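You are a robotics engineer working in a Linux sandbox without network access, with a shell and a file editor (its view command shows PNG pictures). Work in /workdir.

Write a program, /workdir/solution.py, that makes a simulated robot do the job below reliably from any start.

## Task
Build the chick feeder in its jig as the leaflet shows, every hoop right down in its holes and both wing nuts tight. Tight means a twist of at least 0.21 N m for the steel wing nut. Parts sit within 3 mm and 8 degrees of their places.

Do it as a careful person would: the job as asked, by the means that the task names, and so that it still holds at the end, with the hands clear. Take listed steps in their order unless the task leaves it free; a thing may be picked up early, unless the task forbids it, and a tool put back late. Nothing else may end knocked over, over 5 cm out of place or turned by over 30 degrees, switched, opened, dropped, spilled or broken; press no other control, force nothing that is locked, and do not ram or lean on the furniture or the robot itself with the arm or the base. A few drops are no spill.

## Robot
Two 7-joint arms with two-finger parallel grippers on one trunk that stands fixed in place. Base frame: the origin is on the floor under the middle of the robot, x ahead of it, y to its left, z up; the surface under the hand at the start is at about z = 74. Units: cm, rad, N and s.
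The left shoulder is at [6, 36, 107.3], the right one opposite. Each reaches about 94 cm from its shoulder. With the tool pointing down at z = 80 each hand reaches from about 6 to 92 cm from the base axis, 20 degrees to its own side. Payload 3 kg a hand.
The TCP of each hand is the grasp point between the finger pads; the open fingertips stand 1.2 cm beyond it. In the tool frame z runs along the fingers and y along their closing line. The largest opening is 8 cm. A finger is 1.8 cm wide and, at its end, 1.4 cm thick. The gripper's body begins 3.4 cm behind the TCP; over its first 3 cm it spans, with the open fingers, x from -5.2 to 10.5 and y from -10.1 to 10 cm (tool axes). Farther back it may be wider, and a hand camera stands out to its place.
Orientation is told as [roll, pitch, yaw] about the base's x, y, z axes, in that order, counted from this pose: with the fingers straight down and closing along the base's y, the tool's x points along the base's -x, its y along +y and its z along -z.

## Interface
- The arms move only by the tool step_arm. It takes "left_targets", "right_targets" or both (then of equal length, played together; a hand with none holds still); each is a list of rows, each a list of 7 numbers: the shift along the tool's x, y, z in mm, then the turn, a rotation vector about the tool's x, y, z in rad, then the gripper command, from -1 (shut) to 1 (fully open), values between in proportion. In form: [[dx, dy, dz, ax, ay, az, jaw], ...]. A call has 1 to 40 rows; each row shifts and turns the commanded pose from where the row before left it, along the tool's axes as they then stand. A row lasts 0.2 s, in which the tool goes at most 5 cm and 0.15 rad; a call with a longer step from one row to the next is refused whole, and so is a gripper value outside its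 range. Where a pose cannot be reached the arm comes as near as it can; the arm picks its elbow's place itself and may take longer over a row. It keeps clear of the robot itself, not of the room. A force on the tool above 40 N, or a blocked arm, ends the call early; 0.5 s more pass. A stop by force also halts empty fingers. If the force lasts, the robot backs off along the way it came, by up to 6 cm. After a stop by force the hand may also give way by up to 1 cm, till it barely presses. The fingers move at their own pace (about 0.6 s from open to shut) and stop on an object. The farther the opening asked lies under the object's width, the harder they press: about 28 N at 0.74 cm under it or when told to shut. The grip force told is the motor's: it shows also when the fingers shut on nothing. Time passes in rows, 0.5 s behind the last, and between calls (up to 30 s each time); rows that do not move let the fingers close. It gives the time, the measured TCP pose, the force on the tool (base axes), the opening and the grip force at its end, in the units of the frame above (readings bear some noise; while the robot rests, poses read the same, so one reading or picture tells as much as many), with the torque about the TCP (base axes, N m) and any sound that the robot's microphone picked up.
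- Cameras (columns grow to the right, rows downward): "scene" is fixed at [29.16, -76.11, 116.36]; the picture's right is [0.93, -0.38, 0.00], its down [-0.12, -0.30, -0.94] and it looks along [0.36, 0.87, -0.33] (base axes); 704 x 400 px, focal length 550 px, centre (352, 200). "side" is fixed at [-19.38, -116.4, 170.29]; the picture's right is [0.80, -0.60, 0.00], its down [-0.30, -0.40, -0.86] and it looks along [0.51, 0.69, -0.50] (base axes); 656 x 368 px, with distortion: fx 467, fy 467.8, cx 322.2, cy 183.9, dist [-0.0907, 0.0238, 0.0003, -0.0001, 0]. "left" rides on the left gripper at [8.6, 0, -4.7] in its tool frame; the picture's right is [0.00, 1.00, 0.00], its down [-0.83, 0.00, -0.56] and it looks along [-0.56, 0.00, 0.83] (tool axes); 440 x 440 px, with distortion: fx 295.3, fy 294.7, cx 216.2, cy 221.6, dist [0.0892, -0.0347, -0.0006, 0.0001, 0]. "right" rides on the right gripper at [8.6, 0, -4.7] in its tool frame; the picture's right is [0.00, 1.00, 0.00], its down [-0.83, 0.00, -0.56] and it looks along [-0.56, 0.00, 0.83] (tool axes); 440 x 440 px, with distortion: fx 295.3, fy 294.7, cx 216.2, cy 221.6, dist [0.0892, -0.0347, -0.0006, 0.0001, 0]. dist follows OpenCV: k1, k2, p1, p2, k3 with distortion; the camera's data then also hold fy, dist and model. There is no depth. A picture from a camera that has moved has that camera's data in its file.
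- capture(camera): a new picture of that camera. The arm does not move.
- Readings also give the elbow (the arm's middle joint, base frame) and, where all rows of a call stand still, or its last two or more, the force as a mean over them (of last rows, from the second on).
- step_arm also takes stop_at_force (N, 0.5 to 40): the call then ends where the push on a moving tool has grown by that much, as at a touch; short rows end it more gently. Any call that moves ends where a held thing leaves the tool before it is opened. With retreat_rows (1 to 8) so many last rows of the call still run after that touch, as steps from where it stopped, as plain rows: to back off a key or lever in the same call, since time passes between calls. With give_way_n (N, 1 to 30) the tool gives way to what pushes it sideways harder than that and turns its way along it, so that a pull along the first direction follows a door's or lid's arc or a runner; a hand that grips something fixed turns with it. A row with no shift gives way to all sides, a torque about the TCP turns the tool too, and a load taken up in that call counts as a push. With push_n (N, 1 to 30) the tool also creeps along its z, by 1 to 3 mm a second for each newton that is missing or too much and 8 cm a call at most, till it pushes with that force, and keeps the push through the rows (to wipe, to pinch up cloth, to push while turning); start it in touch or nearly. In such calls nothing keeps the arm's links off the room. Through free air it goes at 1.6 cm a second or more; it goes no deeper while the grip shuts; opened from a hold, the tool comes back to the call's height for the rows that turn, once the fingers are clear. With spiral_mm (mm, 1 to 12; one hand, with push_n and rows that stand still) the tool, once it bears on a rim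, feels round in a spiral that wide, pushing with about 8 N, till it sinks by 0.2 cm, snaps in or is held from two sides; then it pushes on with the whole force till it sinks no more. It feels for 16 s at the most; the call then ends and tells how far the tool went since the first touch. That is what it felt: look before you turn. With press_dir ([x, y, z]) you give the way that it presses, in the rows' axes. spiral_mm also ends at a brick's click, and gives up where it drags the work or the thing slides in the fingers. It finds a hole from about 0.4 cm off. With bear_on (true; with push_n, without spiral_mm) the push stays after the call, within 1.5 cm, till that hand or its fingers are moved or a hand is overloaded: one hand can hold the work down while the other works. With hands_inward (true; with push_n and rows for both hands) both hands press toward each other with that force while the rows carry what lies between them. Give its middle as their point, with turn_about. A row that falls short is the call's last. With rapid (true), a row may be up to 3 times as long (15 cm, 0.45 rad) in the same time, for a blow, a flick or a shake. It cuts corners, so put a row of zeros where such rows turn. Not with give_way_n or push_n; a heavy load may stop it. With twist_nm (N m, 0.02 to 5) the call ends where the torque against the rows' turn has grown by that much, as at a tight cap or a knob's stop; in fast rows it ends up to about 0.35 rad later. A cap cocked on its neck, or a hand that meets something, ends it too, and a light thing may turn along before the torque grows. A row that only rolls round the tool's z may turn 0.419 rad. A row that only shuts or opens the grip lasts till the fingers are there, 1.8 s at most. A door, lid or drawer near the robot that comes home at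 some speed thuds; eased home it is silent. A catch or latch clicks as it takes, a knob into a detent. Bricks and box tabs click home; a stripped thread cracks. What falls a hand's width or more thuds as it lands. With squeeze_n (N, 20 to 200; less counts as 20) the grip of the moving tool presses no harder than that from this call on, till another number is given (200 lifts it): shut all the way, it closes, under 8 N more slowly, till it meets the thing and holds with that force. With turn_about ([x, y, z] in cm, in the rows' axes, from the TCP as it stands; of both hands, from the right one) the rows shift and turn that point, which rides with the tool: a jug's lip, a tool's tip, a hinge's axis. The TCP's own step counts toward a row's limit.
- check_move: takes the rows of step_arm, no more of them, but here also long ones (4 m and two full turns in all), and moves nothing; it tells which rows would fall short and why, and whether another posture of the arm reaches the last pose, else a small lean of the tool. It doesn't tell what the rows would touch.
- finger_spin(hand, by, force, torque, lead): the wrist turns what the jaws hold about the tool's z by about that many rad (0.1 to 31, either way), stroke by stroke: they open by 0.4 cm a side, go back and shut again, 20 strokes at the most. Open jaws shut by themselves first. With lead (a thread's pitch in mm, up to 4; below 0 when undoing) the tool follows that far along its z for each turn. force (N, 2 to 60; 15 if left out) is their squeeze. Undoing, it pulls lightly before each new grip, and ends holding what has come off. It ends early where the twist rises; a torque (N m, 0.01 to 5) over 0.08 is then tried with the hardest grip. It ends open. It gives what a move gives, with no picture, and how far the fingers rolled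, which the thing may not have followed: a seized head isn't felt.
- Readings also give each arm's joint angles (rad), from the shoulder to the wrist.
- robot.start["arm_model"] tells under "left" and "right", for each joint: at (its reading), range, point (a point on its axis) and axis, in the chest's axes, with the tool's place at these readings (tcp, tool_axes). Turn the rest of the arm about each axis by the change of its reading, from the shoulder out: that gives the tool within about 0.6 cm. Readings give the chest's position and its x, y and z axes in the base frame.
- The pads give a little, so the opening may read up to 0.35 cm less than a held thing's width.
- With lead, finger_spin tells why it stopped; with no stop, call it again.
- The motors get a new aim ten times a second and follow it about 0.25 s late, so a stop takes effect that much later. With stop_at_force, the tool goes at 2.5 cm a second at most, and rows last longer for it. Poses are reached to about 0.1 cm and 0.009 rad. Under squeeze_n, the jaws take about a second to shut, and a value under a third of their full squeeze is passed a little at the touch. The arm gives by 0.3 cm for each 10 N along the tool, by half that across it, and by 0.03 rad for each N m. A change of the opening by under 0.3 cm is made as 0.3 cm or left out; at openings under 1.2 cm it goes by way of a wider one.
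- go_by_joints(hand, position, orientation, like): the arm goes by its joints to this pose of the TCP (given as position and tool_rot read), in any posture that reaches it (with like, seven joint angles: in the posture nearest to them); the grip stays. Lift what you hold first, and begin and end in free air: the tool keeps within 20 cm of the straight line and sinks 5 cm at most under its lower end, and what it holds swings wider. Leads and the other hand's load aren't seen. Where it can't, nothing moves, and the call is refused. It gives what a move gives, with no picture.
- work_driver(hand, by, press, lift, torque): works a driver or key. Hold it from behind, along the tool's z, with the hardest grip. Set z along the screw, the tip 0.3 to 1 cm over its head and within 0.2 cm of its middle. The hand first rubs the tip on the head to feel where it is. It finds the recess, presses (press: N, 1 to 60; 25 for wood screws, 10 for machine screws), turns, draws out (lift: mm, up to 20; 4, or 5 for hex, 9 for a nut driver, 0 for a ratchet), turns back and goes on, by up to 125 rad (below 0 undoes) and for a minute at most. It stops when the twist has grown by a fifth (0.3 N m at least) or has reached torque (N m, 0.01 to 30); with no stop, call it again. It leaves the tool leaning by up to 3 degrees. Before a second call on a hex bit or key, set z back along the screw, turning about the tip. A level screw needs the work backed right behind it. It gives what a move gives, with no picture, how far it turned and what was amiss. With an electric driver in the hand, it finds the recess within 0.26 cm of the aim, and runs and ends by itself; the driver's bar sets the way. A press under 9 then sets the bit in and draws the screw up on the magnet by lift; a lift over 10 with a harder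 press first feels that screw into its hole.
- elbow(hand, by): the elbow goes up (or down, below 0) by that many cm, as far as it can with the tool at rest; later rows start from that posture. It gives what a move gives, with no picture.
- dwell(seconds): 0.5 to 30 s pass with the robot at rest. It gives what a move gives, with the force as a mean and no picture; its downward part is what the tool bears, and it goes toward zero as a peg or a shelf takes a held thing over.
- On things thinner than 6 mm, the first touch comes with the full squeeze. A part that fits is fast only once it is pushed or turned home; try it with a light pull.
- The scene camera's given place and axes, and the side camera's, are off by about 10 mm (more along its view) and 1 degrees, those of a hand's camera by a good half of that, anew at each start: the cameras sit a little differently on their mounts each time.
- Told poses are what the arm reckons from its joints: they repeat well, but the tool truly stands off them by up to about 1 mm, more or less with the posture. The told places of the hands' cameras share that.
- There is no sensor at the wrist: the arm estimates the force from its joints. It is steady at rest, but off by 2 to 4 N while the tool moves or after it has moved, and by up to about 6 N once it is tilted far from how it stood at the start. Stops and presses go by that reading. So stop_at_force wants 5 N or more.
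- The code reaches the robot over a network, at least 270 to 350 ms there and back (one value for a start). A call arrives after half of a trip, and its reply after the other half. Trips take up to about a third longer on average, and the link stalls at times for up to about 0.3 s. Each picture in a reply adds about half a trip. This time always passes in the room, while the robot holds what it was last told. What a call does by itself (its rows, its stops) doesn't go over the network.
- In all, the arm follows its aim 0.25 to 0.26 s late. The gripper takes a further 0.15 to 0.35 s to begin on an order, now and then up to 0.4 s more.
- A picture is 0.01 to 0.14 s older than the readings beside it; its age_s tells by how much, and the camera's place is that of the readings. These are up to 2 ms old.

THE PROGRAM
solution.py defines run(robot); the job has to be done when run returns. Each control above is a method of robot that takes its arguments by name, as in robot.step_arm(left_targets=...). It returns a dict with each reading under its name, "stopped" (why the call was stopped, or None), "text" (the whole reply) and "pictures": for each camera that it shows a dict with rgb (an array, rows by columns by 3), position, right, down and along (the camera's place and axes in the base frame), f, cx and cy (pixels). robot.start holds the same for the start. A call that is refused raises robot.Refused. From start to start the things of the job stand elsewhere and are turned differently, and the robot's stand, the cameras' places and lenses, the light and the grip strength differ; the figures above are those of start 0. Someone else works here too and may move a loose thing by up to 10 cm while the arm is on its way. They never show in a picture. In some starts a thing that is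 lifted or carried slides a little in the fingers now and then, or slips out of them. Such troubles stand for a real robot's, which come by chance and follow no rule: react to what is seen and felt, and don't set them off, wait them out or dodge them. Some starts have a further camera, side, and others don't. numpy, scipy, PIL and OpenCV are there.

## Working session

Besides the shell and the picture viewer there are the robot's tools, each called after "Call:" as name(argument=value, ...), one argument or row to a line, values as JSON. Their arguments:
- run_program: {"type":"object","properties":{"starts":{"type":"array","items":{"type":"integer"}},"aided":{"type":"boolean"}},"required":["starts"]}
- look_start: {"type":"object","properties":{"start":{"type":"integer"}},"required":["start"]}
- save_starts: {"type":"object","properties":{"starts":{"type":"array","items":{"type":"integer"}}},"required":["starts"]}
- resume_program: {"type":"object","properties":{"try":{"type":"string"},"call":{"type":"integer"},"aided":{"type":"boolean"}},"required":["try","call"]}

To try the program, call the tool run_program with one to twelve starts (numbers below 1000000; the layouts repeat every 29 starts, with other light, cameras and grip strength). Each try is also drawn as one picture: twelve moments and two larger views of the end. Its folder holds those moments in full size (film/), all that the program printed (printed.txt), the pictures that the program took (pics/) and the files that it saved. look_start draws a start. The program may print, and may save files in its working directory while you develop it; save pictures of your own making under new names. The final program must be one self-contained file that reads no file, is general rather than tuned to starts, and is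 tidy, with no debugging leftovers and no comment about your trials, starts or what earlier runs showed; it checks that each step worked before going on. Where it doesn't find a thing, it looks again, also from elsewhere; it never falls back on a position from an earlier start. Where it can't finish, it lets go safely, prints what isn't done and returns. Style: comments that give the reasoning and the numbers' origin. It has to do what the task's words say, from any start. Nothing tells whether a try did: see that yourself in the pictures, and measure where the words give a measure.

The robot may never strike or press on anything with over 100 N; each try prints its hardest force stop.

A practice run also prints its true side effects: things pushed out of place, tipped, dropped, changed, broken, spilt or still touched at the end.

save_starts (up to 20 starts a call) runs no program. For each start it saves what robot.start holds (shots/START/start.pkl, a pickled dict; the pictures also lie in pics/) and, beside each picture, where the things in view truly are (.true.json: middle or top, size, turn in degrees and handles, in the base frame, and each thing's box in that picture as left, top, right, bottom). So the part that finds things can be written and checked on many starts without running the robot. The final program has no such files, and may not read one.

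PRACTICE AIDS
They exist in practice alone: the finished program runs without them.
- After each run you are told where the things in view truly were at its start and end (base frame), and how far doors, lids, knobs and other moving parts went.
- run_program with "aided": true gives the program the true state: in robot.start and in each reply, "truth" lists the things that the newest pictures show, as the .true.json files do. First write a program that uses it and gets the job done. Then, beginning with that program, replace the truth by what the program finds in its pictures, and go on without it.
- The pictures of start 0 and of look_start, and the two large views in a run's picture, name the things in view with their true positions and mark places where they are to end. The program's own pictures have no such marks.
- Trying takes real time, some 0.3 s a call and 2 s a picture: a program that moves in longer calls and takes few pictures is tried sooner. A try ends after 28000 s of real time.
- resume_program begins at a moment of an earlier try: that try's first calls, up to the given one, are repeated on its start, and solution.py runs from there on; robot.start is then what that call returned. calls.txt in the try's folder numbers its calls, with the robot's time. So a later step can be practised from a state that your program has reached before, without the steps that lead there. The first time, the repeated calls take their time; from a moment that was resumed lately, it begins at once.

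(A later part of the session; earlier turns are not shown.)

```bash
cd /workdir; cat src/10_base.py src/20_view.py src/25_edges.py src/30_hand.py
```

```text
"""Builds the chick feeder in its jig, in the leaflet's order: two partitions,
eight hoops, two fork brackets, two wing nuts, the spinner bar.

Everything is found with the hand cameras, which are first calibrated on the
trough's hole pattern.  Lengths are in cm and angles in degrees unless noted.
The parts' sizes were measured in rectified close-ups; the hand's come from the
robot's description and from pictures of it.
"""
import copy
import functools
import itertools
from dataclasses import dataclass

import cv2
import numpy as np
from scipy.ndimage import map_coordinates
from scipy.optimize import least_squares, minimize
from scipy.spatial import cKDTree
from scipy.spatial.transform import Rotation

X, Y, Z = np.eye(3)
TOOL_DOWN = np.diag([-1.0, 1.0, -1.0])   # the tool's axes at roll = pitch = yaw = 0
CAMERA_AT = np.array([8.6, 0.0, -4.7])   # the hand camera, in the tool frame
CAMERA_ALONG = np.array([-0.5635, 0.0, 0.8261])
SHOULDER = {"left": np.array([6.0, 36.0, 107.3]), "right": np.array([6.0, -36.0, 107.3])}
PARKING = np.array([40.0, 42.0])         # where the left hand waits; the right one opposite
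BENCH = 74.0                             # as told; the trough's measured height refines it
FINGERTIP = 1.2                          # beyond the TCP


class Trouble(Exception):
    """A step did not work and cannot be mended."""


class Mishap(Exception):
    """Something went wrong with a thing in a way that another try may mend."""

    def __init__(self, thing, what):
        super().__init__(f"the {thing.name} {what}")
        self.thing = thing


# ------------------------------------------------------------------ geometry

def turn(axis, degrees):
    return Rotation.from_rotvec(np.radians(degrees) * np.asarray(axis, float)).as_matrix()


def down(yaw=0.0, pitch=0.0, roll=0.0):
    """Tool axes for fingers down.  A positive pitch lifts the camera's side."""
    return turn(Z, yaw) @ turn(Y, pitch) @ turn(X, roll) @ TOOL_DOWN


def heading(degrees):
    return turn(Z, degrees) @ X


def bearing(v):
    return float(np.degrees(np.arctan2(v[1], v[0])))


def wrap(degrees, period=360.0):
    return (degrees + period / 2) % period - period / 2


def norm(v):
    return np.linalg.norm(v, axis=-1)


def at_height(p, z):
    return np.array([p[0], p[1], z], float)


def want(value, enough, weight=1.0):
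    """A cost that is nothing where a margin is enough and rises ever faster below."""
    return weight * max(enough - value, 0) ** 2


def angle_between(a, b):
    return np.degrees(Rotation.from_matrix(a.T @ b).magnitude())


class Pose:
    """A rigid frame: origin p and axes R (as columns)."""

    def __init__(self, p, R=np.eye(3)):
        self.p, self.R = np.array(p, float), np.array(R, float)

    def __call__(self, points):
        return np.asarray(points, float) @ self.R.T + self.p

    def __matmul__(self, other):
        return Pose(self(other.p), self.R @ other.R)

    def inv(self):
        return Pose(-self.R.T @ self.p, self.R.T)

    def shifted(self, d):
        return Pose(self.p + d, self.R)

    def turned(self, axis, degrees, about):
        R = turn(axis, degrees)
        return Pose(about + R @ (self.p - about), R @ self.R)

    def nudged(self, v):
        """Shifted by v[:3] and turned by the rotation vector v[3:] (rad), in its own axes."""
        return self @ Pose(v[:3], Rotation.from_rotvec(v[3:6]).as_matrix())

    @property
    def yaw(self):
        return bearing(self.R[:, 0])


def flat(p, yaw):
    return Pose(p, turn(Z, yaw))


# ------------------------------------------------------------------ pictures

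class View:
    """One picture of a hand camera, with that camera's calibrated place."""

    def __init__(self, picture, mount, opening, hues, hands):
        self.rgb = np.asarray(picture["rgb"])
        self.opening, self.hues = opening, hues
        self.hands = hands               # as boxes, where they were when it was taken
        u, _, vt = np.linalg.svd(np.column_stack([picture[k] for k in ("right", "down", "along")]))
        self.told = Pose(picture["position"], u @ vt)
        self.K = np.array([[picture["f"], 0, picture["cx"]],
                           [0, picture.get("fy", picture["f"]), picture["cy"]], [0, 0, 1.0]])
        self.dist = np.array(picture.get("dist", np.zeros(5)), float)
        self.cam = self.told.nudged(mount)
        # Logarithms make contrasts the same in light and shade; the 12 keeps
        # the grain of the darkest parts down.
        self.logs = np.log(self.rgb.astype(np.float32) + 12)
        self.bright = self.logs.mean(2)

    def gradients(self):
        """The change per pixel, across and down, of brightness and of two hues, as shares of the brightness."""
        red, green, blue = cv2.split(self.rgb.astype(np.float32))
        light = (red + green + blue) / 3
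        level = cv2.GaussianBlur(light, (0, 0), 2.0) + 12
        # Shadows and grain change the brightness alone, so the hues count more.
        hues = [(one - other) / (cv2.GaussianBlur(light, (0, 0), 0.7) + 12) for one, other in ((red, blue), (red, green))]
        hues = cv2.GaussianBlur(np.dstack(hues), (0, 0), 0.9)
        light = cv2.GaussianBlur(light, (0, 0), 0.6)
        return [np.dstack([cv2.Sobel(light, -1, i, j) / level, cv2.Sobel(hues, -1, i, j) * np.float32([1.5, 0.7])]) / 8
                for i, j in ((1, 0), (0, 1))]

    def hue(self):
        """Log red over blue and log red over green."""
        logs = np.log(cv2.GaussianBlur(self.rgb.astype(np.float32), (0, 0), 0.8) + 12)
        return logs[..., :1] - logs[..., [2, 1]]

    def material(self, name):
        """From -1 to 1: how much each pixel looks like a material.  Warmth is 0 for steel and 1 for the bench."""
        steel, bench = self.hues
        warmth = (self.hue[..., 0] - steel[0]) / (bench[0] - steel[0])
        red = (self.hue[..., 1] - bench[1] - 0.25) / 0.1
        likeness = {"steel": (0.55 - warmth) / 0.2, "paper": (0.65 - warmth) / 0.15, "red": red,
                    "pine": np.minimum((warmth - 1.33) / 0.2, -red)}[name]
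        return np.clip(likeness, -1, 1).astype(np.float32)

    def project(self, points):
        q = (np.asarray(points, float) - self.cam.p) @ self.cam.R
        depth = np.maximum(q[..., 2], 1e-3)
        x, y = np.clip(q[..., 0] / depth, -1.3, 1.3), np.clip(q[..., 1] / depth, -1.3, 1.3)
        r2, (k1, k2, p1, p2, k3) = x * x + y * y, self.dist
        gain = 1 + r2 * (k1 + r2 * (k2 + r2 * k3))
        u = x * gain + 2 * p1 * x * y + p2 * (r2 + 2 * x * x)
        v = y * gain + p1 * (r2 + 2 * y * y) + 2 * p2 * x * y
        return np.stack([self.K[0, 0] * u + self.K[0, 2], self.K[1, 1] * v + self.K[1, 2]], -1)

    def on_level(self, pixels, z):
        """Where the pixels' rays meet the height z."""
        pixels = np.asarray(pixels, float)
        xy = cv2.undistortPoints(pixels.reshape(-1, 1, 2), self.K, self.dist).reshape(-1, 2)
        rays = np.c_[xy, np.ones(len(xy))] @ self.cam.R.T
        points = self.cam.p + rays * ((z - self.cam.p[2]) / np.minimum(rays[:, 2], -1e-3))[:, None]
        return points.reshape(pixels.shape[:-1] + (3,))

    def shows(self, pixels, border=4, fingers=True):
        """True for pixels in the picture and not behind the hand's own fingers."""
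        u, v = pixels[..., 0], pixels[..., 1]
        rows, columns = self.bright.shape
        inside = (u > border) & (u < columns - border) & (v > border) & (v < rows - border)
        # The fingers fill the rows from 305 down.  Their inner edges lie 26 px
        # from the middle column per cm of half opening; 14 px covers the mount's error.
        between = np.abs(u - self.K[0, 2]) < 13 * self.opening - 14
        return inside & ((v < 305) | between | (not fingers))

    def sample(self, image, points):
        uv = self.project(points).astype(np.float32)
        return cv2.remap(image, uv[..., 0], uv[..., 1], cv2.INTER_LINEAR, borderMode=cv2.BORDER_REPLICATE)


def patch(pose, half_x, half_y, step):
    """A grid of points in a pose's xy plane, indexed [x, y]."""
    nx, ny = int(round(half_x / step)), int(round(half_y / step))
    x, y = np.meshgrid(np.arange(-nx, nx + 1) * step, np.arange(-ny, ny + 1) * step, indexing="ij")
    return pose(np.stack([x, y, 0 * x], -1))


def dark_dots(view, z, diameter):
    """Places at the height z of round spots that are darker than all around them."""
    distance = norm(view.on_level(view.K[:2, 2], z) - view.cam.p)
    sigma = float(np.clip(0.33 * diameter * view.K[0, 0] / distance, 1.0, 4.0))
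    g = cv2.GaussianBlur(view.bright, (0, 0), sigma)
    xx, yy, xy = (cv2.Sobel(g, cv2.CV_32F, i, j, ksize=3) / 4 for i, j in ((2, 0), (0, 2), (1, 1)))
    # The Hessian's smaller eigenvalue is large for a dot and near zero for a line.
    strength = ((xx + yy) / 2 - np.hypot((xx - yy) / 2, xy)) * sigma ** 2
    peaks = (strength == cv2.dilate(strength, np.ones((5, 5)))) & (strength > 0.02)
    pixels = np.argwhere(peaks)[np.argsort(-strength[peaks])][:, ::-1].astype(float)
    pixels = pixels[view.shows(pixels)][:150]
    return view.on_level(pixels, z) if len(pixels) else np.zeros((0, 3))


def dot_centre(view, guess, diameter):
    """The centroid of a dark round spot near a place, or None if there is none."""
    place = np.array(guess, float)
    for _ in range(4):
        grid = patch(Pose(place), 1.1 * diameter, 1.1 * diameter, diameter / 16)
        radius = norm(grid - place) / diameter
        level = np.exp(view.sample(view.bright, grid))
        around, core = np.median(level[(radius > 0.85) & (radius < 1.05)]), np.percentile(level[radius < 0.6], 10)
        if core > 0.8 * around:
            return None
        # Clipped, so that light that falls into part of a hole does not pull the centroid.
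        weight = np.clip((0.87 * around - level) / (0.87 * around - max(core, 0.55 * around)), 0, 1) * (radius < 0.92)
        place = (grid * weight[..., None]).sum((0, 1)) / weight.sum()
    return place if norm(place - guess) < 0.7 * diameter else None


# ------------------------------------------------- fitting outlines to pictures

class Outline:
    """A part's edges as rows of: point, direction, the normals of the two faces that meet, radius.

    A radius marks the axis of a wire or pin, which shows as a pair of edges.
    """

    def __init__(self, *parts):
        self.rows = np.vstack([part.rows if isinstance(part, Outline) else part for part in parts])
        self.points, self.radius = self.rows[:, :3], self.rows[:, 12]

    def placed(self, pose):
        turned = (self.rows[:, :12].reshape(-1, 4, 3) @ pose.R.T).reshape(-1, 12)
        turned[:, :3] += pose.p
        return Outline(np.c_[turned, self.radius])

    def where(self, keep):
        return Outline(self.rows[keep])


def edge(a, b, faces=((0, 0, 0), (0, 0, 0)), radius=0.0, spacing=0.25):
    a, b = np.array(a, float), np.array(b, float)
    n = max(1, int(round(norm(b - a) / spacing)))
    points = a + (b - a) * (np.arange(n)[:, None] + 0.5) / n
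    return Outline(np.c_[points, np.tile(np.r_[(b - a) / norm(b - a), faces[0], faces[1], radius], (n, 1))])


def prism(corners, through, spacing=0.25, ribs=True):
    """The outline of a flat polygon drawn out along a vector."""
    corners, through = np.array(corners, float), np.array(through, float)
    ahead, cap = np.roll(corners, -1, axis=0), through / norm(through)
    sides = np.cross(ahead - corners, cap) * np.sign(np.cross(corners, ahead).sum(0) @ cap)
    sides /= norm(sides)[:, None]
    edges = []
    for i, (a, b) in enumerate(zip(corners, ahead)):
        edges += [edge(a, b, (sides[i], -cap), 0, spacing), edge(a + through, b + through, (sides[i], cap), 0, spacing)]
        if ribs:
            edges.append(edge(a, a + through, (sides[i - 1], sides[i]), 0, spacing))
    return Outline(*edges)


def cuboid(low, high, spacing=0.25):
    (x0, y0, z0), (x1, y1, z1) = low, high
    return prism([[x0, y0, z0], [x1, y0, z0], [x1, y1, z0], [x0, y1, z0]], (z1 - z0) * Z, spacing)


def hidden(points, eye, boxes):
    """True for points that lie behind one of some boxes (pose, low corner, high corner)."""
    covered = np.zeros(len(points), bool)
    for pose, low, high in boxes:
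        start, end = pose.inv()(eye), pose.inv()(points)
        way = np.where(np.abs(end - start) < 1e-9, 1e-9, end - start)
        t0, t1 = (np.add(low, 0.02) - start) / way, (np.subtract(high, 0.02) - start) / way
        enter, leave = np.minimum(t0, t1).max(1), np.maximum(t0, t1).min(1)
        covered |= (enter < leave) & (enter < 1 - 0.05 / norm(way)) & (enter > 0)
    return covered


def edge_profiles(view, outline, reach, boxes=(), anywhere=False):
    """Edge strength across a placed outline's visible points, in half pixels up to a reach.

    Returns the points' indices, their pixels, the normals there, the offsets and the strengths.
    """
    points, along, to_eye = outline.points, outline.rows[:, 3:6], view.cam.p - outline.points
    facing = np.maximum((outline.rows[:, 6:9] * to_eye).sum(1), (outline.rows[:, 9:12] * to_eye).sum(1))
    pixels = view.project(points)
    tangent = view.project(points + 0.02 * along) - pixels
    scale = view.K[0, 0] / np.maximum(-to_eye @ view.cam.R[:, 2], 1)
    # An edge that runs toward the camera is only a spot in the picture.
    good = (facing >= 0) & (norm(tangent) > 0.004 * scale) & view.shows(pixels, fingers=not anywhere)
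    surface = points + to_eye * (outline.radius / norm(to_eye))[:, None] * 1.5
    good[good] = ~hidden(surface[good], view.cam.p, [] if anywhere else [*boxes, *view.hands])
    index = np.flatnonzero(good)
    offsets = np.arange(-2 * reach, 2 * reach + 1) / 2
    if not len(index):
        return index, pixels[index], pixels[index], offsets, np.zeros((0, len(offsets)))
    pixels, tangent = pixels[index], tangent[index] / norm(tangent[index])[:, None]
    normal = tangent[:, ::-1] * [1, -1]
    across = np.cross(along[index], to_eye[index])
    across *= (outline.radius[index] / norm(across))[:, None]
    width = np.abs(((view.project(points[index] + across) - pixels) * normal).sum(1))

    def strength(shift):
        uv = (pixels[:, None] + (offsets + shift[:, None])[..., None] * normal[:, None]).astype(np.float32)
        gx, gy = (cv2.remap(g, uv[..., 0], uv[..., 1], cv2.INTER_LINEAR) for g in view.gradients)
        return np.maximum(norm(gx * normal[:, None, :1] + gy * normal[:, None, 1:])
                          - 0.7 * norm(gx * tangent[:, None, :1] + gy * tangent[:, None, 1:]), 0)

    strengths = np.sqrt(strength(-width) * strength(width)) if width.any() else strength(width)
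    return index, pixels, normal, offsets, strengths


def match_edges(view, outline, reach, boxes=(), anywhere=False):
    """For a placed outline's points: indices, the nearest clear edge's pixel, normal, and weight."""
    index, pixels, normal, offsets, strengths = edge_profiles(view, outline, reach, boxes, anywhere)
    left, middle, right = strengths[:, :-2], strengths[:, 1:-1], strengths[:, 2:]
    # Saturated, so that a highlight does not outweigh the true edge beside it.
    merit = np.tanh(middle / 0.12) * np.exp(-(offsets[1:-1] / reach) ** 2) * ((middle >= left) & (middle > right))
    rows, best = np.arange(len(index)), merit.argmax(1)
    a, b, c = left[rows, best], middle[rows, best], right[rows, best]
    shift = offsets[1:-1][best] + 0.25 * (a - c) / np.minimum(a - 2 * b + c, -1e-9)
    weight = np.where((merit[rows, best] > 0) & (b > 0.015), np.tanh(b / 0.06), 0)
    return index, pixels + np.clip(shift, -reach, reach)[:, None] * normal, normal, weight


def support(views, outline, boxes=(), reach=1):
    """The share of a placed outline's visible points that lie within some pixels of an edge, and their number."""
    hits = np.concatenate([np.tanh(edge_profiles(view, outline, reach, boxes)[4].max(1) / (0.04 + 0.02 * reach))
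                           for view in views])
    return (float(hits.mean()) if len(hits) else 0.0), len(hits)


def fit_outline(views, outline, place, spread, reaches=(6, 4, 2, 2), boxes=lambda pose: ()):
    """Lays an outline on the pictures' edges.

    place(v) is the pose for the free values v, which start at zero; spread tells how
    far each may well be off.  Returns the pose and the support that it finds.
    """
    v = np.zeros(len(spread))
    for reach in reaches:
        pose = place(v)
        matches = [match_edges(view, outline.placed(pose), reach, boxes(pose)) for view in views]

        def errors(v):
            points = place(v)(outline.points)
            return np.concatenate([((view.project(points[index]) - pixels) * normal).sum(1) * np.sqrt(weight)
                                   for view, (index, pixels, normal, weight) in zip(views, matches)])

        for _ in range(4):
            error = errors(v)
            slopes = np.column_stack([(errors(v + 1e-3 * step) - error) / 1e-3 for step in np.diag(spread)])
            trust = 1 / (1 + (error / (0.25 * reach)) ** 2)
            v = v - spread * np.linalg.solve((slopes.T * trust) @ slopes + np.eye(len(v)),
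                                             (slopes.T * trust) @ error + v / spread)
    pose = place(v)
    return pose, support(views, outline.placed(pose), boxes(pose))[0]


def sliding(pose):
    """For fit_outline: a thing that stands on a level and may lie shifted and turned."""
    return lambda v: flat(pose.p + [v[0], v[1], 0], v[2]) @ Pose([0, 0, 0], pose.R)

# ------------------------------------------------------------------ the arms

class Hand:
    """One arm.  Rows continue from the commanded pose, so that is tracked as `aim`."""

    def __init__(self, robot, side):
        self.robot, self.side = robot, side
        self.sign = 1 if side == "left" else -1
        self.mount = np.zeros(6)         # the camera's true place in its told frame
        self.trough = None               # as this arm reckons; the arms differ by up to 1 mm
        self.hues = None                 # of steel and of the bench, in this camera's colour cast
        self.read(robot.start)
        self.aim, self.jaw = self.pose, 8.0
        self.held, self.hold = None, None   # a thing, and its pose in the tool frame

    def read(self, reply):
        self.reply = reply
        rotation = Rotation.from_euler("xyz", reply[self.side + "_tool_rot"]).as_matrix()
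        self.pose = Pose(reply[self.side + "_position"], rotation @ TOOL_DOWN)
        self.joints = np.array(reply[self.side + "_joint angles"])
        self.force = np.array(reply[self.side + "_ft_force"])
        self.moment = np.array(reply[self.side + "_moment"])
        self.opening = reply[self.side + "_opening"]

    def rows(self, path, start):
        rows = []
        for pose in path:
            step = start.inv() @ pose
            rows.append([*map(float, step.p * 10), *map(float, Rotation.from_matrix(step.R).as_rotvec()),
                         float(np.clip(self.jaw / 4 - 1, -1, 1))])
            start = pose
        return rows

    def follow(self, path, **options):
        """Plays a list of poses, one a row.  Returns why it was stopped, or None."""
        for first in range(0, len(path), 40):
            part, start = path[first:first + 40], self.aim
            self.read(self.robot.step_arm(**{self.side + "_targets": self.rows(part, start)}, **options))
            self.aim = part[-1]
            if self.held and self.jaw == 0 and (self.opening < 0.04 or "left the tool" in (self.reply["stopped"] or "")):
                thing, self.held, self.aim = self.held, None, self.pose
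                thing.pose = self.pose @ self.hold
                raise Mishap(thing, "slipped out of the jaws")
            if self.reply["stopped"]:
                self.aim = self.pose
                return self.reply["stopped"]
            if norm(self.pose.p - self.aim.p) > 1.0:
                self.aim = self.pose
                return "out of reach"
            if not options and norm(start.p - self.aim.p) > 0.15:
                # The commanded pose creeps, and each move scatters by 0.3 mm: so trust each reading in part.
                off = self.aim.inv() @ self.pose
                self.aim = self.aim.nudged(0.4 * np.r_[off.p, Rotation.from_matrix(off.R).as_rotvec()])
        return None

    def line(self, goal, step=4.0, start=None, twist=8.0):
        """Poses along the straight way to a goal; a row may go 5 cm and 8.6 degrees."""
        start = start or self.aim
        spin = Rotation.from_matrix(start.R.T @ goal.R).as_rotvec()
        n = max(1, int(np.ceil(max(norm(goal.p - start.p) / step, np.degrees(norm(spin)) / twist) - 1e-6)))
        return [Pose(start.p + (goal.p - start.p) * i / n, start.R @ Rotation.from_rotvec(spin * i / n).as_matrix())
                for i in range(1, n + 1)]

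    def move(self, goal, step=4.0, **options):
        return self.follow(self.line(goal, step), **options)

    def swing(self, goal, start=None):
        """Like line(), but turning about the vertical the way that the wrist's range allows."""
        start = start or self.aim
        (yaw0, lean0), (yaw1, lean1) = self.split(start), self.split(goal)
        tilt = Rotation.from_matrix(lean0.T @ lean1).as_rotvec()
        n = max(1, int(np.ceil(max(norm(goal.p - start.p) / 4, (abs(yaw1 - yaw0) + np.degrees(norm(tilt))) / 8))))
        return [Pose(start.p + (goal.p - start.p) * t,
                     turn(Z, yaw0 + (yaw1 - yaw0) * t) @ lean0 @ Rotation.from_rotvec(tilt * t).as_matrix())
                for t in np.arange(1, n + 1) / n]

    def split(self, pose):
        """A tool's yaw, unwrapped about the middle of the wrist's range, and the lean that is left."""
        yaw = bearing(pose.R[:, 1]) - 90
        middle = self.middle_yaw(pose.p)
        return middle + wrap(yaw - middle), turn(Z, -yaw) @ pose.R

    def middle_yaw(self, p):
        # The last joint's range is centred 45 degrees off the arm's own bearing.
        return bearing(p - SHOULDER[self.side]) - 45 * self.sign

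    def slack(self, pose):
        """How far the arm stays short of its full stretch or fold, and the wrist of its stops (a cm for 5 degrees)."""
        # From the arm's model: the wrist lies 21 cm behind the TCP and 8.8 cm off the tool's axis, 21.3 to
        # 71.9 cm from the shoulder; the upper arm spans 32.7 cm, the forearm 39.3 cm with its axis 12 degrees
        # lower; and the hand can point 33 degrees above that axis.
        shoulder = SHOULDER[self.side]
        inward = pose.inv()(shoulder) * [1, 1, 0]
        wrist = pose(8.8 * inward / norm(inward) - 21 * Z) - shoulder
        span, out = norm(wrist), heading(bearing(pose.p - shoulder))
        bend = np.arccos(np.clip((span ** 2 + 39.3 ** 2 - 32.7 ** 2) / (2 * 39.3 * span), -1, 1))
        raised = np.degrees(np.arctan2(pose.R[:, 2] @ out, -pose.R[2, 2]) - np.arctan2(wrist @ out, -wrist[2]) + bend) + 12
        beside = norm(pose(-14 * Z)[:2] - PARKING * [1, -self.sign]) - 29   # the other hand, when that is parked
        return min(71.9 - span, span - 21.3, (33 - raised) / 5, (160 - abs(self.split(pose)[0] - self.middle_yaw(pose.p))) / 5, beside)

    def within_reach(self, pose):
        """A pose for looking, drawn toward the middle of the arm's range if need be: at full stretch the elbow may lock."""
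        way = at_height([50, 20 * self.sign], pose.p[2]) - pose.p
        return next((near for near in (pose.shifted(share * way) for share in np.linspace(0, 1, 31)) if self.slack(near) > 1.3), pose)

    @property
    def twisted(self):
        """With the wrist near the shoulder's axis, the first and third joints wind up against each other."""
        return abs(self.joints[2]) > 1.0

    def untwist(self):
        """Back to the posture with the elbow straight up; for free air only."""
        like = [float(np.radians(bearing(self.pose.p - SHOULDER[self.side]))), -0.3, 0.0, 2.5, 0.0, 1.0, 0.0]
        try:
            self.read(self.robot.go_by_joints(hand=self.side, position=self.reply[self.side + "_position"],
                                              orientation=self.reply[self.side + "_tool_rot"], like=like))
        except self.robot.Refused as refusal:
            print(f"the {self.side} arm keeps its posture: {refusal}")
        self.aim = self.pose

    def press(self, goal, force, step=0.1):
        """Goes slowly to a goal and stops at a touch.  At 0.5 cm/s the arm's lag adds some 6 N."""
        return self.follow(self.line(goal, step), stop_at_force=force)

    def grip(self, opening):
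        self.jaw = opening
        return self.follow([self.aim])

    def settle(self, goal, back=Z):
        """Arrives within about 0.5 mm.  The arm ignores steps under 1 mm, so it comes in by 2.5 mm steps."""
        for _ in range(3):
            stopped = self.follow(self.line(goal.shifted(0.5 * back), 1.0) + [goal.shifted(0.25 * back), goal])
            if stopped or (norm(self.pose.p - goal.p) < 0.08 and angle_between(self.pose.R, goal.R) < 0.4):
                break
        return stopped

    def solids(self):
        return [(self.pose, low, high) for low, high, _ in zip(*hand_boxes(self.opening))]

    def look(self, at=None):
        """A picture from this hand's camera.  at: the other hand, if that is in it."""
        picture = self.robot.capture(camera=self.side)["pictures"][self.side]
        return View(picture, self.mount, self.opening, self.hues, (at or self).solids())


def viewpoint(target, distance, yaw=0.0, pitch=0.0):
    """The tool pose from which the hand camera looks at a target."""
    R = down(yaw, pitch)
    return Pose(target - R @ (CAMERA_ALONG * distance + CAMERA_AT), R)
```

```bash
cd /workdir; cat src/35_parts.py src/40_trough.py src/50_bench.py
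```

```text
# ----------------------------------------------------------------- the parts

def box_corners(low, high):
    pick = np.array(list(itertools.product((False, True), repeat=3)))
    return np.where(pick, high[:, None], low[:, None])


class Part:
    """A shape: its outline for the cameras, and boxes (low, high) and their surface points for planning."""

    def __init__(self, outline, boxes, opaque=True):
        self.outline, self.opaque = outline, opaque
        self.boxes = np.array(boxes, float)
        clouds = []
        for low, high in self.boxes:
            axes = [np.linspace(a, b, int(np.ceil((b - a) / 0.7)) + 1) for a, b in zip(low, high)]
            grid = np.stack(np.meshgrid(*axes), -1).reshape(-1, 3)
            clouds.append(grid[((grid == low) | (grid == high)).any(1)])
        self.cloud = np.vstack(clouds)

    def solids(self, pose):
        return [(pose, low, high) for low, high in self.boxes] if self.opaque else []


def solid(*boxes):
    return Part(Outline(*(cuboid(low, high) for low, high in boxes)), boxes)


def ring(centre, radius, faces, pieces=12):
    corners = [centre + radius * heading(360 * i / pieces) for i in range(pieces + 1)]
    return Outline(*(edge(a, b, faces((a + b) / 2 - centre)) for a, b in zip(corners, corners[1:])))


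# Partition: origin in the middle of its top edge, x along that edge.
PARTITION_HEIGHT = 4.8
PARTITION = solid(([-2.7, -0.08, -PARTITION_HEIGHT], [2.7, 0.08, 0]))
# Its block: origin on the bench, x across the two slots.
BLOCK = solid(([-4, -3.5, 0], [4, 3.5, 2]))
BLOCK_PLACES = [flat([x, 0, 5.6], 90) for x in (-2, 2)]

# Hoop: origin on the wire's axis in the middle of its flat top, x toward a leg.
HOOP_LEG, HOOP_DROP = 3.45, 5.6
HOOP_BENDS = [[-HOOP_LEG, 0, -HOOP_DROP], [-HOOP_LEG, 0, -1.98], [-1.33, 0, 0],
              [1.33, 0, 0], [HOOP_LEG, 0, -1.98], [HOOP_LEG, 0, -HOOP_DROP]]
HOOP_WIRE = Outline(*(edge(a, b, radius=0.15) for a, b in zip(HOOP_BENDS, HOOP_BENDS[1:])))
HOOP_TIPS = Outline(*(edge([3.59 * k, -0.06, -HOOP_DROP], [3.59 * k, 0.06, -HOOP_DROP], (k * X, k * X), spacing=0.02)
                      for k in (-1, 1)))
HOOP = Part(Outline(HOOP_WIRE, HOOP_TIPS), [(p - 0.13, p + 0.13) for p in HOOP_WIRE.points[::3]], opaque=False)
# Their rack: origin on the bench, x along the row.
RACK = solid(([-13, -4.75, 0], [13, 4.75, 1.8]))
RACK_PLACES = [flat([(i - 3.5) * 3.2, 0, 6.2], 90) for i in range(8)]

# Bracket: origin under its hole, x away from the upright.
UPRIGHT, SLOT_BOTTOM, BRACKET_HEIGHT = -4.17, 10.9, 12.4
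FORK = [[2, 0.2], [2, 11], [1.15, BRACKET_HEIGHT], [0.5, BRACKET_HEIGHT], [0.28, 11.9], [0.28, SLOT_BOTTOM]]
BRACKET = Part(Outline(prism([[UPRIGHT - 0.1, k * y, z] for k in (1, -1) for y, z in FORK[::k]], 0.2 * X, ribs=False),
                       cuboid([UPRIGHT - 0.1, -2, 0], [1.83, 2, 0.2]), ring(0.2 * Z, 0.35, lambda out: (Z, Z))),
               [([UPRIGHT - 0.1, -2, 0], [1.83, 2, 0.2]), ([UPRIGHT - 0.1, -2, 0], [UPRIGHT + 0.1, 2, SLOT_BOTTOM]),
                ([UPRIGHT - 0.1, -1.5, SLOT_BOTTOM], [UPRIGHT + 0.1, -0.4, BRACKET_HEIGHT]),
                ([UPRIGHT - 0.1, 0.4, SLOT_BOTTOM], [UPRIGHT + 0.1, 1.5, BRACKET_HEIGHT])])

# Bar: origin in its middle, x along it.
BAR_HALF, PIN_RADIUS = 0.85, 0.2
BAR = Part(Outline(cuboid([-12, -BAR_HALF, -BAR_HALF], [12, BAR_HALF, BAR_HALF], 0.3),
                   *(edge([12.1 * k, 0, 0], [13.3 * k, 0, 0], radius=PIN_RADIUS) for k in (-1, 1))),
           [([-12, -BAR_HALF, -BAR_HALF], [12, BAR_HALF, BAR_HALF]), ([-13.4, -0.1, -0.1], [13.4, 0.1, 0.1])])

# Wing nut: origin in the middle of its base, x along the wings.
NUT_RADIUS, NUT_BODY, NUT_HEIGHT, WING_REACH, WING_LEVEL = 0.7, 0.97, 2.0, 1.54, 1.3
WING = np.array([[0.68, 0, 0.33], [1.2, 0, 0.55], [WING_REACH, 0, WING_LEVEL], [1.47, 0, 1.8], [1.3, 0, 1.98],
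                 [0.84, 0, 1.92], [0.55, 0, NUT_BODY]])
WINGS = [prism(WING * [k, 1, 1] - 0.13 * Y, 0.26 * Y, 0.15, ribs=False) for k in (-1, 1)]
NUT_RIMS = Outline(ring(0 * Z, NUT_RADIUS, lambda out: (out, -Z), 20), ring(NUT_BODY * Z, NUT_RADIUS, lambda out: (out, Z), 20))
NUT = Part(Outline(*(wing.where(np.abs(wing.points[:, 0]) + wing.points[:, 2].clip(NUT_BODY) > NUT_RADIUS + NUT_BODY) for wing in WINGS),
                   NUT_RIMS, ring(0 * Z, 0.31, lambda out: (-Z, -Z)), ring(NUT_BODY * Z, 0.31, lambda out: (Z, Z)),
                   edge(0.05 * Z, 0.9 * Z, radius=NUT_RADIUS, spacing=0.12)),
           [([-0.62, -0.3, 0], [0.62, 0.3, NUT_BODY]), ([-0.3, -0.62, 0], [0.3, 0.62, NUT_BODY]),
            ([0.8, -0.13, 0.65], [1.4, 0.13, 1.9]), ([-1.4, -0.13, 0.65], [-0.8, 0.13, 1.9])])
NUT_PIECES = [NUT_RIMS.points] + [wing.points for wing in WINGS]
NUT_SPOT = solid(([-1.7, -1.7, 0], [1.7, 1.7, NUT_HEIGHT]))   # a nut that has not been seen closely yet

# Leaflet: an A3 sheet that leans back; origin in the middle of its lower edge, x along it, z up the sheet.
LEAFLET_LEAN = 27.0
LEAFLET = Part(Outline(edge([-21, 0, 0], [21, 0, 0], spacing=0.6),
                       *(edge([x, 0, 0], [x, 0, 20], spacing=0.6) for x in (-21, 21))),
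               [([-21, 0, 0], [21, 0.2, 29.7])])

# Trough in its jig: origin in the middle at the rim's height, x along it to the robot's left.
RIM = 5.35                               # above the bench
FLOOR, END_PLATE, STUD_TOP = -3.68, -3.85, -2.15
GUIDE, STUD = 5.6, 16.55
HOLE_PITCH, HOLE_SPAN, HOLE_DIAMETER = 2.8, 6.9, 0.45
HOLES = np.array([[(i - 3.5) * HOLE_PITCH, side * HOLE_SPAN / 2, 0] for i in range(8) for side in (-1, 1)])
TROUGH_HALF = Outline(edge([-11.8, 4.137, 0], [11.8, 4.137, 0], (Z, Y), spacing=0.5),
                      edge([-11.8, 2.785, 0], [11.8, 2.785, 0], (Z, -Y), spacing=0.5),
                      edge([12.01, -2.5, 0], [12.01, 2.5, 0], (Z, -X)), edge([12.18, -3.9, 0], [12.18, 3.9, 0], (Z, X)),
                      edge([18.98, -4.7, END_PLATE], [18.98, 4.7, END_PLATE], (Z, Z)),
                      *(edge([13, y, END_PLATE], [18.7, y, END_PLATE], (Z, Z)) for y in (-4.99, 4.99)),
                      edge([STUD, 0, -3.5], [STUD, 0, -2.3], radius=0.3, spacing=0.1),
                      *(ring(hole, 0.24, lambda out: (Z, Z), 8) for hole in HOLES[::2]))
TROUGH_BOXES = [([-12.1, 2.85, FLOOR], [12.1, 4.1, 0]), ([12.04, -4.1, FLOOR], [12.17, 4.1, 0]),
                ([-20.6, 5.1, -RIM], [20.6, 6.6, -3.15]), ([19.1, -6.6, -RIM], [20.6, 6.6, -3.15]),
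                ([0, -6.6, -RIM], [20.6, 6.6, -4.0])]
TROUGH = Part(Outline(TROUGH_HALF, TROUGH_HALF.placed(flat([0, 0, 0], 180))),
              TROUGH_BOXES + [([-x1, -y1, z0], [-x0, -y0, z1]) for (x0, y0, z0), (x1, y1, z1) in TROUGH_BOXES])
FEEDER = solid(([-12.6, -3.6, 0], [12.6, 3.6, 4.6]), ([-12.6, -2, 0], [12.6, 2, 8.6]))   # all that will stand on it

PARTS = {"partition": PARTITION, "block": BLOCK, "hoop": HOOP, "rack": RACK, "bracket": BRACKET,
         "nut": NUT, "bar": BAR, "leaflet": LEAFLET}
STOCK = {"block": ("partition", BLOCK_PLACES), "rack": ("hoop", RACK_PLACES)}


def leaning(hoop, degrees):
    """A hoop's pose with the same tips, leaning by some angle."""
    return Pose(hoop(-HOOP_DROP * Z), turn(Z, hoop.yaw) @ turn(X, degrees)) @ Pose(HOOP_DROP * Z)


def hand_boxes(opening):
    """The hand in its tool frame: boxes, and the room that each should keep around it."""
    half = opening / 2
    boxes = [([-0.9, half, -0.6], [0.9, half + 1.4, FINGERTIP], 0.12),
             ([-1.1, half + 0.4, -1.3], [1.1, half + 1.85, -0.6], 0.15), ([-1.1, half + 0.6, -3.4], [1.1, half + 2.5, -1.3], 0.15)]
    boxes += [([x0, -y1, z0], [x1, -y0, z1], room) for (x0, y0, z0), (x1, y1, z1), room in boxes]
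    boxes += [([-2.2, -10.2, -6], [2.2, 10.2, -3.4], 0.5), ([-3.0, -10.2, -11], [3.0, 10.2, -6], 0.5),   # body
              ([-5.2, -2.2, -8.7], [-2.8, 2.2, -4.4], 0.4),                                              # box on its back
              ([8.2, -1.5, -7], [10.3, 1.5, -3.7], 0.4), ([2, -1.5, -10], [11.3, 1.5, -5.2], 0.4),       # camera, stalk
              ([-4.5, -8, -17], [8, 8, -11], 0.6), ([-8, -8, -28], [8, 8, -17], 1.0)]                    # wrist
    return [np.array(column, float) for column in zip(*boxes)]


def box_gaps(points, low, high):
    """For each box, its distance from the nearest of some points; negative if one is inside."""
    if not len(points):
        return np.full(len(low), np.inf)
    out = np.maximum(low[:, None] - points, points - high[:, None])
    return (norm(np.maximum(out, 0)) + np.minimum(out.max(2), 0)).min(1)

# ------------------------------------------------ calibrating on the trough

# The dark side of the two shut pads and the ends of the white fingers beside them, in the tool frame.
SHUT_PADS = Outline(*(edge([0.9, y, -0.35], [0.9, y, 0.85], spacing=0.1) for y in (-0.821, 0.821)),
                    edge([0.9, -0.65, 1.022], [0.9, 0.65, 1.022], spacing=0.1),
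                    *(edge([0.9, 0.92 * k, 1.04], [0.9, 1.22 * k, 1.04], spacing=0.04) for k in (-1, 1)))


def see_holes(view, trough):
    """Pairs (index, pixel) of the rim's holes that show near where a trough pose puts them."""
    found = []
    for i, place in enumerate(trough(HOLES)):
        if view.shows(view.project(place), 8):
            centre = dot_centre(view, place, HOLE_DIAMETER)
            if centre is not None:
                found.append((i, view.project(centre)))
    return found


def search_trough(view, rim_z):
    """Looks for the hole pattern anywhere in a picture; returns a rough pose and the holes seen."""
    dots = dark_dots(view, rim_z, HOLE_DIAMETER)
    if len(dots) < 13:
        return None, []
    tree, design, best = cKDTree(dots), np.c_[HOLES[:, :2], np.ones(16)], (13, None, None, None)
    # Any two dots may be the end holes of a row.  The camera is not calibrated yet,
    # so the scale may be 10 % off, and an affine map takes up the skew.
    for a, b in np.argwhere(np.abs(norm(dots[:, None] - dots[None]) / (7 * HOLE_PITCH) - 1) < 0.1):
        along = (dots[b] - dots[a]) / (7 * HOLE_PITCH)
        places = dots[a] + (HOLES - HOLES[0])[:, :2] @ [along, np.cross(Z, along)]
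        for reach in (0.7, 0.35, 0.25):
            gap, index = tree.query(places)
            near = gap < reach
            if near.sum() < 11:
                break
            affine = np.linalg.lstsq(design[near], dots[index[near]], rcond=None)[0]
            places = design @ affine
        else:
            score = np.sum(1 - gap[near])
            if score > best[0] and np.sum(near[:2]) and np.sum(near[-2:]):
                best = (score, affine, near, index)
    _, affine, near, index = best
    if affine is None:
        return None, []
    order = np.arange(16) if affine[0, 1] > 0 else np.arange(16)[::-1]
    seen = [(order[i], dot_centre(view, dots[index[i]], HOLE_DIAMETER)) for i in np.flatnonzero(near)]
    return flat(affine[2], bearing(affine[0]) % 180), [(i, view.project(c)) for i, c in seen if c is not None]


def fit_mount(sightings, trough, pads=None):
    """Fits the trough's pose and the camera's mount to holes seen from several sides.

    pads: a picture, the pads' edge points in it and what match_edges found for them.
    """
    def errors(v):
        holes = flat(v[:3], v[3])(HOLES)
        out = [v[4:7] / 3, v[7:] / 0.06]   # a weak pull toward the told mount
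        for view, seen in sightings:
            view.cam = view.told.nudged(v[4:])
            out.append((view.project(holes[[i for i, _ in seen]]) - [uv for _, uv in seen]).ravel())
        if pads:
            view, points, (index, pixels, normal, weight) = pads
            view.cam = view.told.nudged(v[4:])
            out.append(2 * weight * ((view.project(points[index]) - pixels) * normal).sum(1))
        return np.concatenate(out)

    fit = least_squares(errors, np.r_[trough.p, trough.yaw, np.zeros(6)], loss="soft_l1", f_scale=0.4, x_scale="jac")
    return flat(fit.x[:3], fit.x[3]), fit.x[4:], np.median(np.abs(errors(fit.x)[6:]))


def find_trough(hand):
    """A rough pose, from pictures taken ever farther from the middle of the bench."""
    for x, y in ((62, -7), (62, 8), (62, -22), (50, -7), (70, -7), (55, 22), (55, -36)):
        hand.follow(hand.swing(hand.within_reach(viewpoint(np.array([x, y, BENCH + RIM]), 33, 0, 15))))
        trough, _ = search_trough(hand.look(), BENCH + RIM)
        if trough is not None:
            return trough
    raise Trouble("the trough was not found")


def calibrate(hand, trough):
    """Finds the hand camera's true mount, which may be 1.5 cm and a degree off the told one."""
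    hand.jaw = 0.0
    shots = []
    # Turns tell where the camera sits, shifts how it is turned: along, distance, yaw, pitch.
    for along, distance, yaw, pitch in ((0, 24, -62, 10), (0, 21, 0, 15), (9, 22, 0, 12), (-9, 22, 0, 12),
                                        (0, 28, 25, 0), (0, 24, 80, 15), (0, 25, 140, 20)):
        hand.follow(hand.swing(hand.within_reach(viewpoint(trough([along, 0, 0]), distance, -hand.sign * yaw, pitch))))
        shots.append((hand.look(), hand.pose))
    found = [(view, *search_trough(view, trough.p[2])) for view, _ in shots]
    found = [(view, pose, seen) for view, pose, seen in found if seen]
    if len(found) < 3:
        raise Trouble("the trough's holes do not show well enough to calibrate on")
    # Where an end of the trough is hidden, the pattern may be taken a hole further on: so each picture is left out in turn.
    trough, mount, _ = min((fit_mount([(view, seen) for view, _, seen in some], some[0][1])
                            for some in itertools.combinations(found, len(found) - 1)), key=lambda fit: fit[2])
    # The shut pads tie the camera to the true fingers, whatever the joints tell.  They show alike in
    # all the pictures, so their mean has no edges of the bench that could be taken for them.
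    still, pads = copy.copy(shots[1][0]), SHUT_PADS.placed(shots[1][1])
    still.rgb = np.mean([view.rgb for view, _ in shots], axis=0)
    for reach in (0, 13, 4):
        for view in [still] + [view for view, _ in shots]:
            view.cam = view.told.nudged(mount)
        sightings = [(view, see_holes(view, trough)) for view, _ in shots]
        trough, mount, error = fit_mount([(view, seen) for view, seen in sightings if seen], trough,
                                         reach and (still, pads.points, match_edges(still, pads, reach, anywhere=True)))
    if error > 0.5:
        raise Trouble("the camera's calibration does not fit")
    hand.trough, hand.mount = trough, mount
    # The colour cast differs between cameras: take the hues of the trough's floor and of the bench around the jig.
    around = patch(Pose([0, 0, -RIM]), 24, 16, 0.5)
    areas = patch(Pose([0, 0, FLOOR]), 11, 2, 0.5), around[np.abs(around[..., 1]) > 8][None]
    hand.hues = [np.median(np.vstack([view.sample(view.hue, trough(area))[view.shows(view.project(trough(area)))]
                                      for view, _ in shots]), axis=0) for area in areas]


def locate_trough(views, trough, blockers=()):
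    """The trough's pose in close pictures, or None.  It has 2 mm of play in its jig."""
    place = lambda v: flat(trough.p + v[:3], trough.yaw + v[3])
    pose, share = fit_outline(views, TROUGH.outline, place, np.array([0.2, 0.2, 0.03, 0.5]), (5, 3, 2, 1.5),
                              lambda pose: TROUGH.solids(pose) + list(blockers))
    return pose if share > 0.5 else None


# ------------------------------------------- the bench, and moving about over it

class Thing:
    def __init__(self, name, part, pose):
        self.name, self.part, self.pose = name, part, pose
        self.holder = None               # the rack or block that it stands in
        self.seat = None                 # its pose on the trough, once it is built in

    @property
    def middle(self):
        return self.pose(self.part.cloud.mean(0))

    @property
    def top(self):
        return self.pose(self.part.cloud)[:, 2].max()


class Bench:
    """What stands where, and the two hands that work among it."""

    def __init__(self, robot):
        self.robot = robot
        self.left, self.right = self.hands = Hand(robot, "left"), Hand(robot, "right")
        self.things, self.height = [], BENCH

    def add(self, name, part, pose):
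        self.things.append(Thing(name, part, pose))
        return self.things[-1]

    def other(self, hand):
        return self.left if hand is self.right else self.right

    def standing(self, without=()):
        return [t for t in self.things if t.pose is not None and t not in without
                and all(t is not hand.held for hand in self.hands)]

    def cloud(self, without=()):
        return np.vstack([np.zeros((0, 3))] + [t.pose(t.part.cloud) for t in self.standing(without)])

    def blockers(self, without=()):
        """Boxes that hide what lies behind them."""
        return [box for t in self.standing(without) for box in t.part.solids(t.pose)]

    def room(self, poses, opening, cloud, load=None):
        """The least room, beyond what it needs, around the hand and its load (part, hold) at some poses."""
        low, high, needed = hand_boxes(opening)
        corners, least = box_corners(low, high), 3.0
        for pose in poses:
            points = pose.inv()(cloud)
            near = (np.abs(points - [2, 0, -13]) < [14, 14, 18]).all(1)
            # The fingers work close to things on purpose, so a millimetre counts for more there;
            # and the bench's height is known so well that it only has to be cleared.
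            least = min(least, ((box_gaps(points[near], low, high) - needed) * np.where(needed < 0.2, 4, 1)).min(),
                        1 + (pose(corners)[..., 2].min(1) - self.height - needed).min() * 8)
            if load:
                part, hold = load
                bounds = part.cloud.min(0)[None], part.cloud.max(0)[None]
                # A load may slide down by 2 cm in the jaws, so it wants three times the room.
                least = min(least, (box_gaps((pose @ hold).inv()(cloud), *bounds)[0] - 0.3) / 3)
        return least

    def travel(self, hand, goal, polite=True, within=0.0):
        """Takes a hand to a goal, or within some cm.

        If the arm gets stuck, it rises, sends the other one off, takes its usual posture and tries again.
        """
        if polite:
            self.make_way(hand, goal)
            if hand.twisted and not hand.held:
                self.park(hand)
        stopped = hand.follow(self.route(hand, goal))
        if stopped and norm(hand.pose.p - goal.p) >= within:
            note(f"STUCK {hand.side} {stopped[:30]} at {hand.pose.p} for {goal.p} {hand.joints} {hand.reply['text'][-300:]}")
            hand.move(Pose(at_height(hand.aim.p, max(hand.aim.p[2], self.height + 28)), hand.aim.R))
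            if polite and not self.other(hand).held:
                self.park(self.other(hand))
            hand.untwist()
            stopped = hand.follow(self.route(hand, goal))
        if stopped and norm(hand.pose.p - goal.p) >= within:
            raise Trouble(f"the {hand.side} arm is stuck: {stopped}")

    def route(self, hand, goal):
        """Poses on a free way to a goal: up, across and down, no higher than it has to."""
        cloud, load = self.cloud(), hand.held and (hand.held.part, hand.hold)
        opening = max(hand.jaw, hand.opening)
        # Where the ends themselves are cramped, the way up and down need not be roomier than they are.
        wanted = min(1.0, self.room([hand.aim, goal], opening, cloud, load) - 0.05)
        best = (-np.inf, None)
        for back, rise in itertools.product((0, 6, 14), (0, 3, 7, 12, 18)):
            level = max(hand.aim.p[2], goal.p[2]) + rise
            ends = [Pose(at_height(end.p, level) - back * X * (end.p[0] > 62), end.R) for end in (hand.aim, goal)]
            if back == rise == 0 and self.room(hand.swing(goal), opening, cloud, load) > 2:
                ends = [hand.aim, goal]
            legs = hand.line(ends[0]), hand.swing(ends[1], ends[0]), hand.line(goal, start=ends[1])
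            path = sum(legs, [])
            halves = [hand.line(b, 2.0, a) for a, b in zip([hand.aim] + path, path)]
            merit = min(self.room(sum(halves, []), opening, cloud, load) - wanted, 0,
                        min(map(hand.slack, path)) - min(1.0, hand.slack(goal), hand.slack(hand.aim)) + 0.3)
            if norm(ends[1].p - ends[0].p) > 8:      # a long way across is taken fast, and less exactly
                merit -= 0.1 * want(self.room(legs[1], opening, cloud, load), 1)
            if merit > best[0]:
                best = (merit, legs)
            if merit >= 0:
                break
        if best[0] < -0.5 - max(wanted, 0):
            raise Trouble(f"there is no free way for the {hand.side} hand")
        # The arm lags a quarter of a second: a row's rest at each corner keeps it from cutting across.
        path, start = [], hand.aim
        for leg in best[1]:
            if norm(leg[-1].p - start.p) + angle_between(leg[-1].R, start.R) > 1e-3:
                path += path[-1:] + leg
            start = leg[-1]
        return path or [goal]

    def parking(self, hand):
        return Pose([*PARKING * [1, hand.sign], self.height + 30], down())

    def park(self, hand):
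        if norm(hand.aim.p - self.parking(hand).p) > 1:
            self.travel(hand, self.parking(hand), polite=False)
        if hand.twisted and not hand.held:
            hand.untwist()

    def make_way(self, hand, goal):
        """Sends the other hand off if it is near this one's way."""
        other = self.other(hand)
        way = np.linspace(hand.aim.p, goal.p, 12)
        beyond = (way[:, 1].max() - other.aim.p[1]) if hand is self.right else (other.aim.p[1] - way[:, 1].min())
        if not other.held and (beyond > -8 or norm((way - other.aim.p)[:, :2]).min() < 24):
            self.park(other)
```

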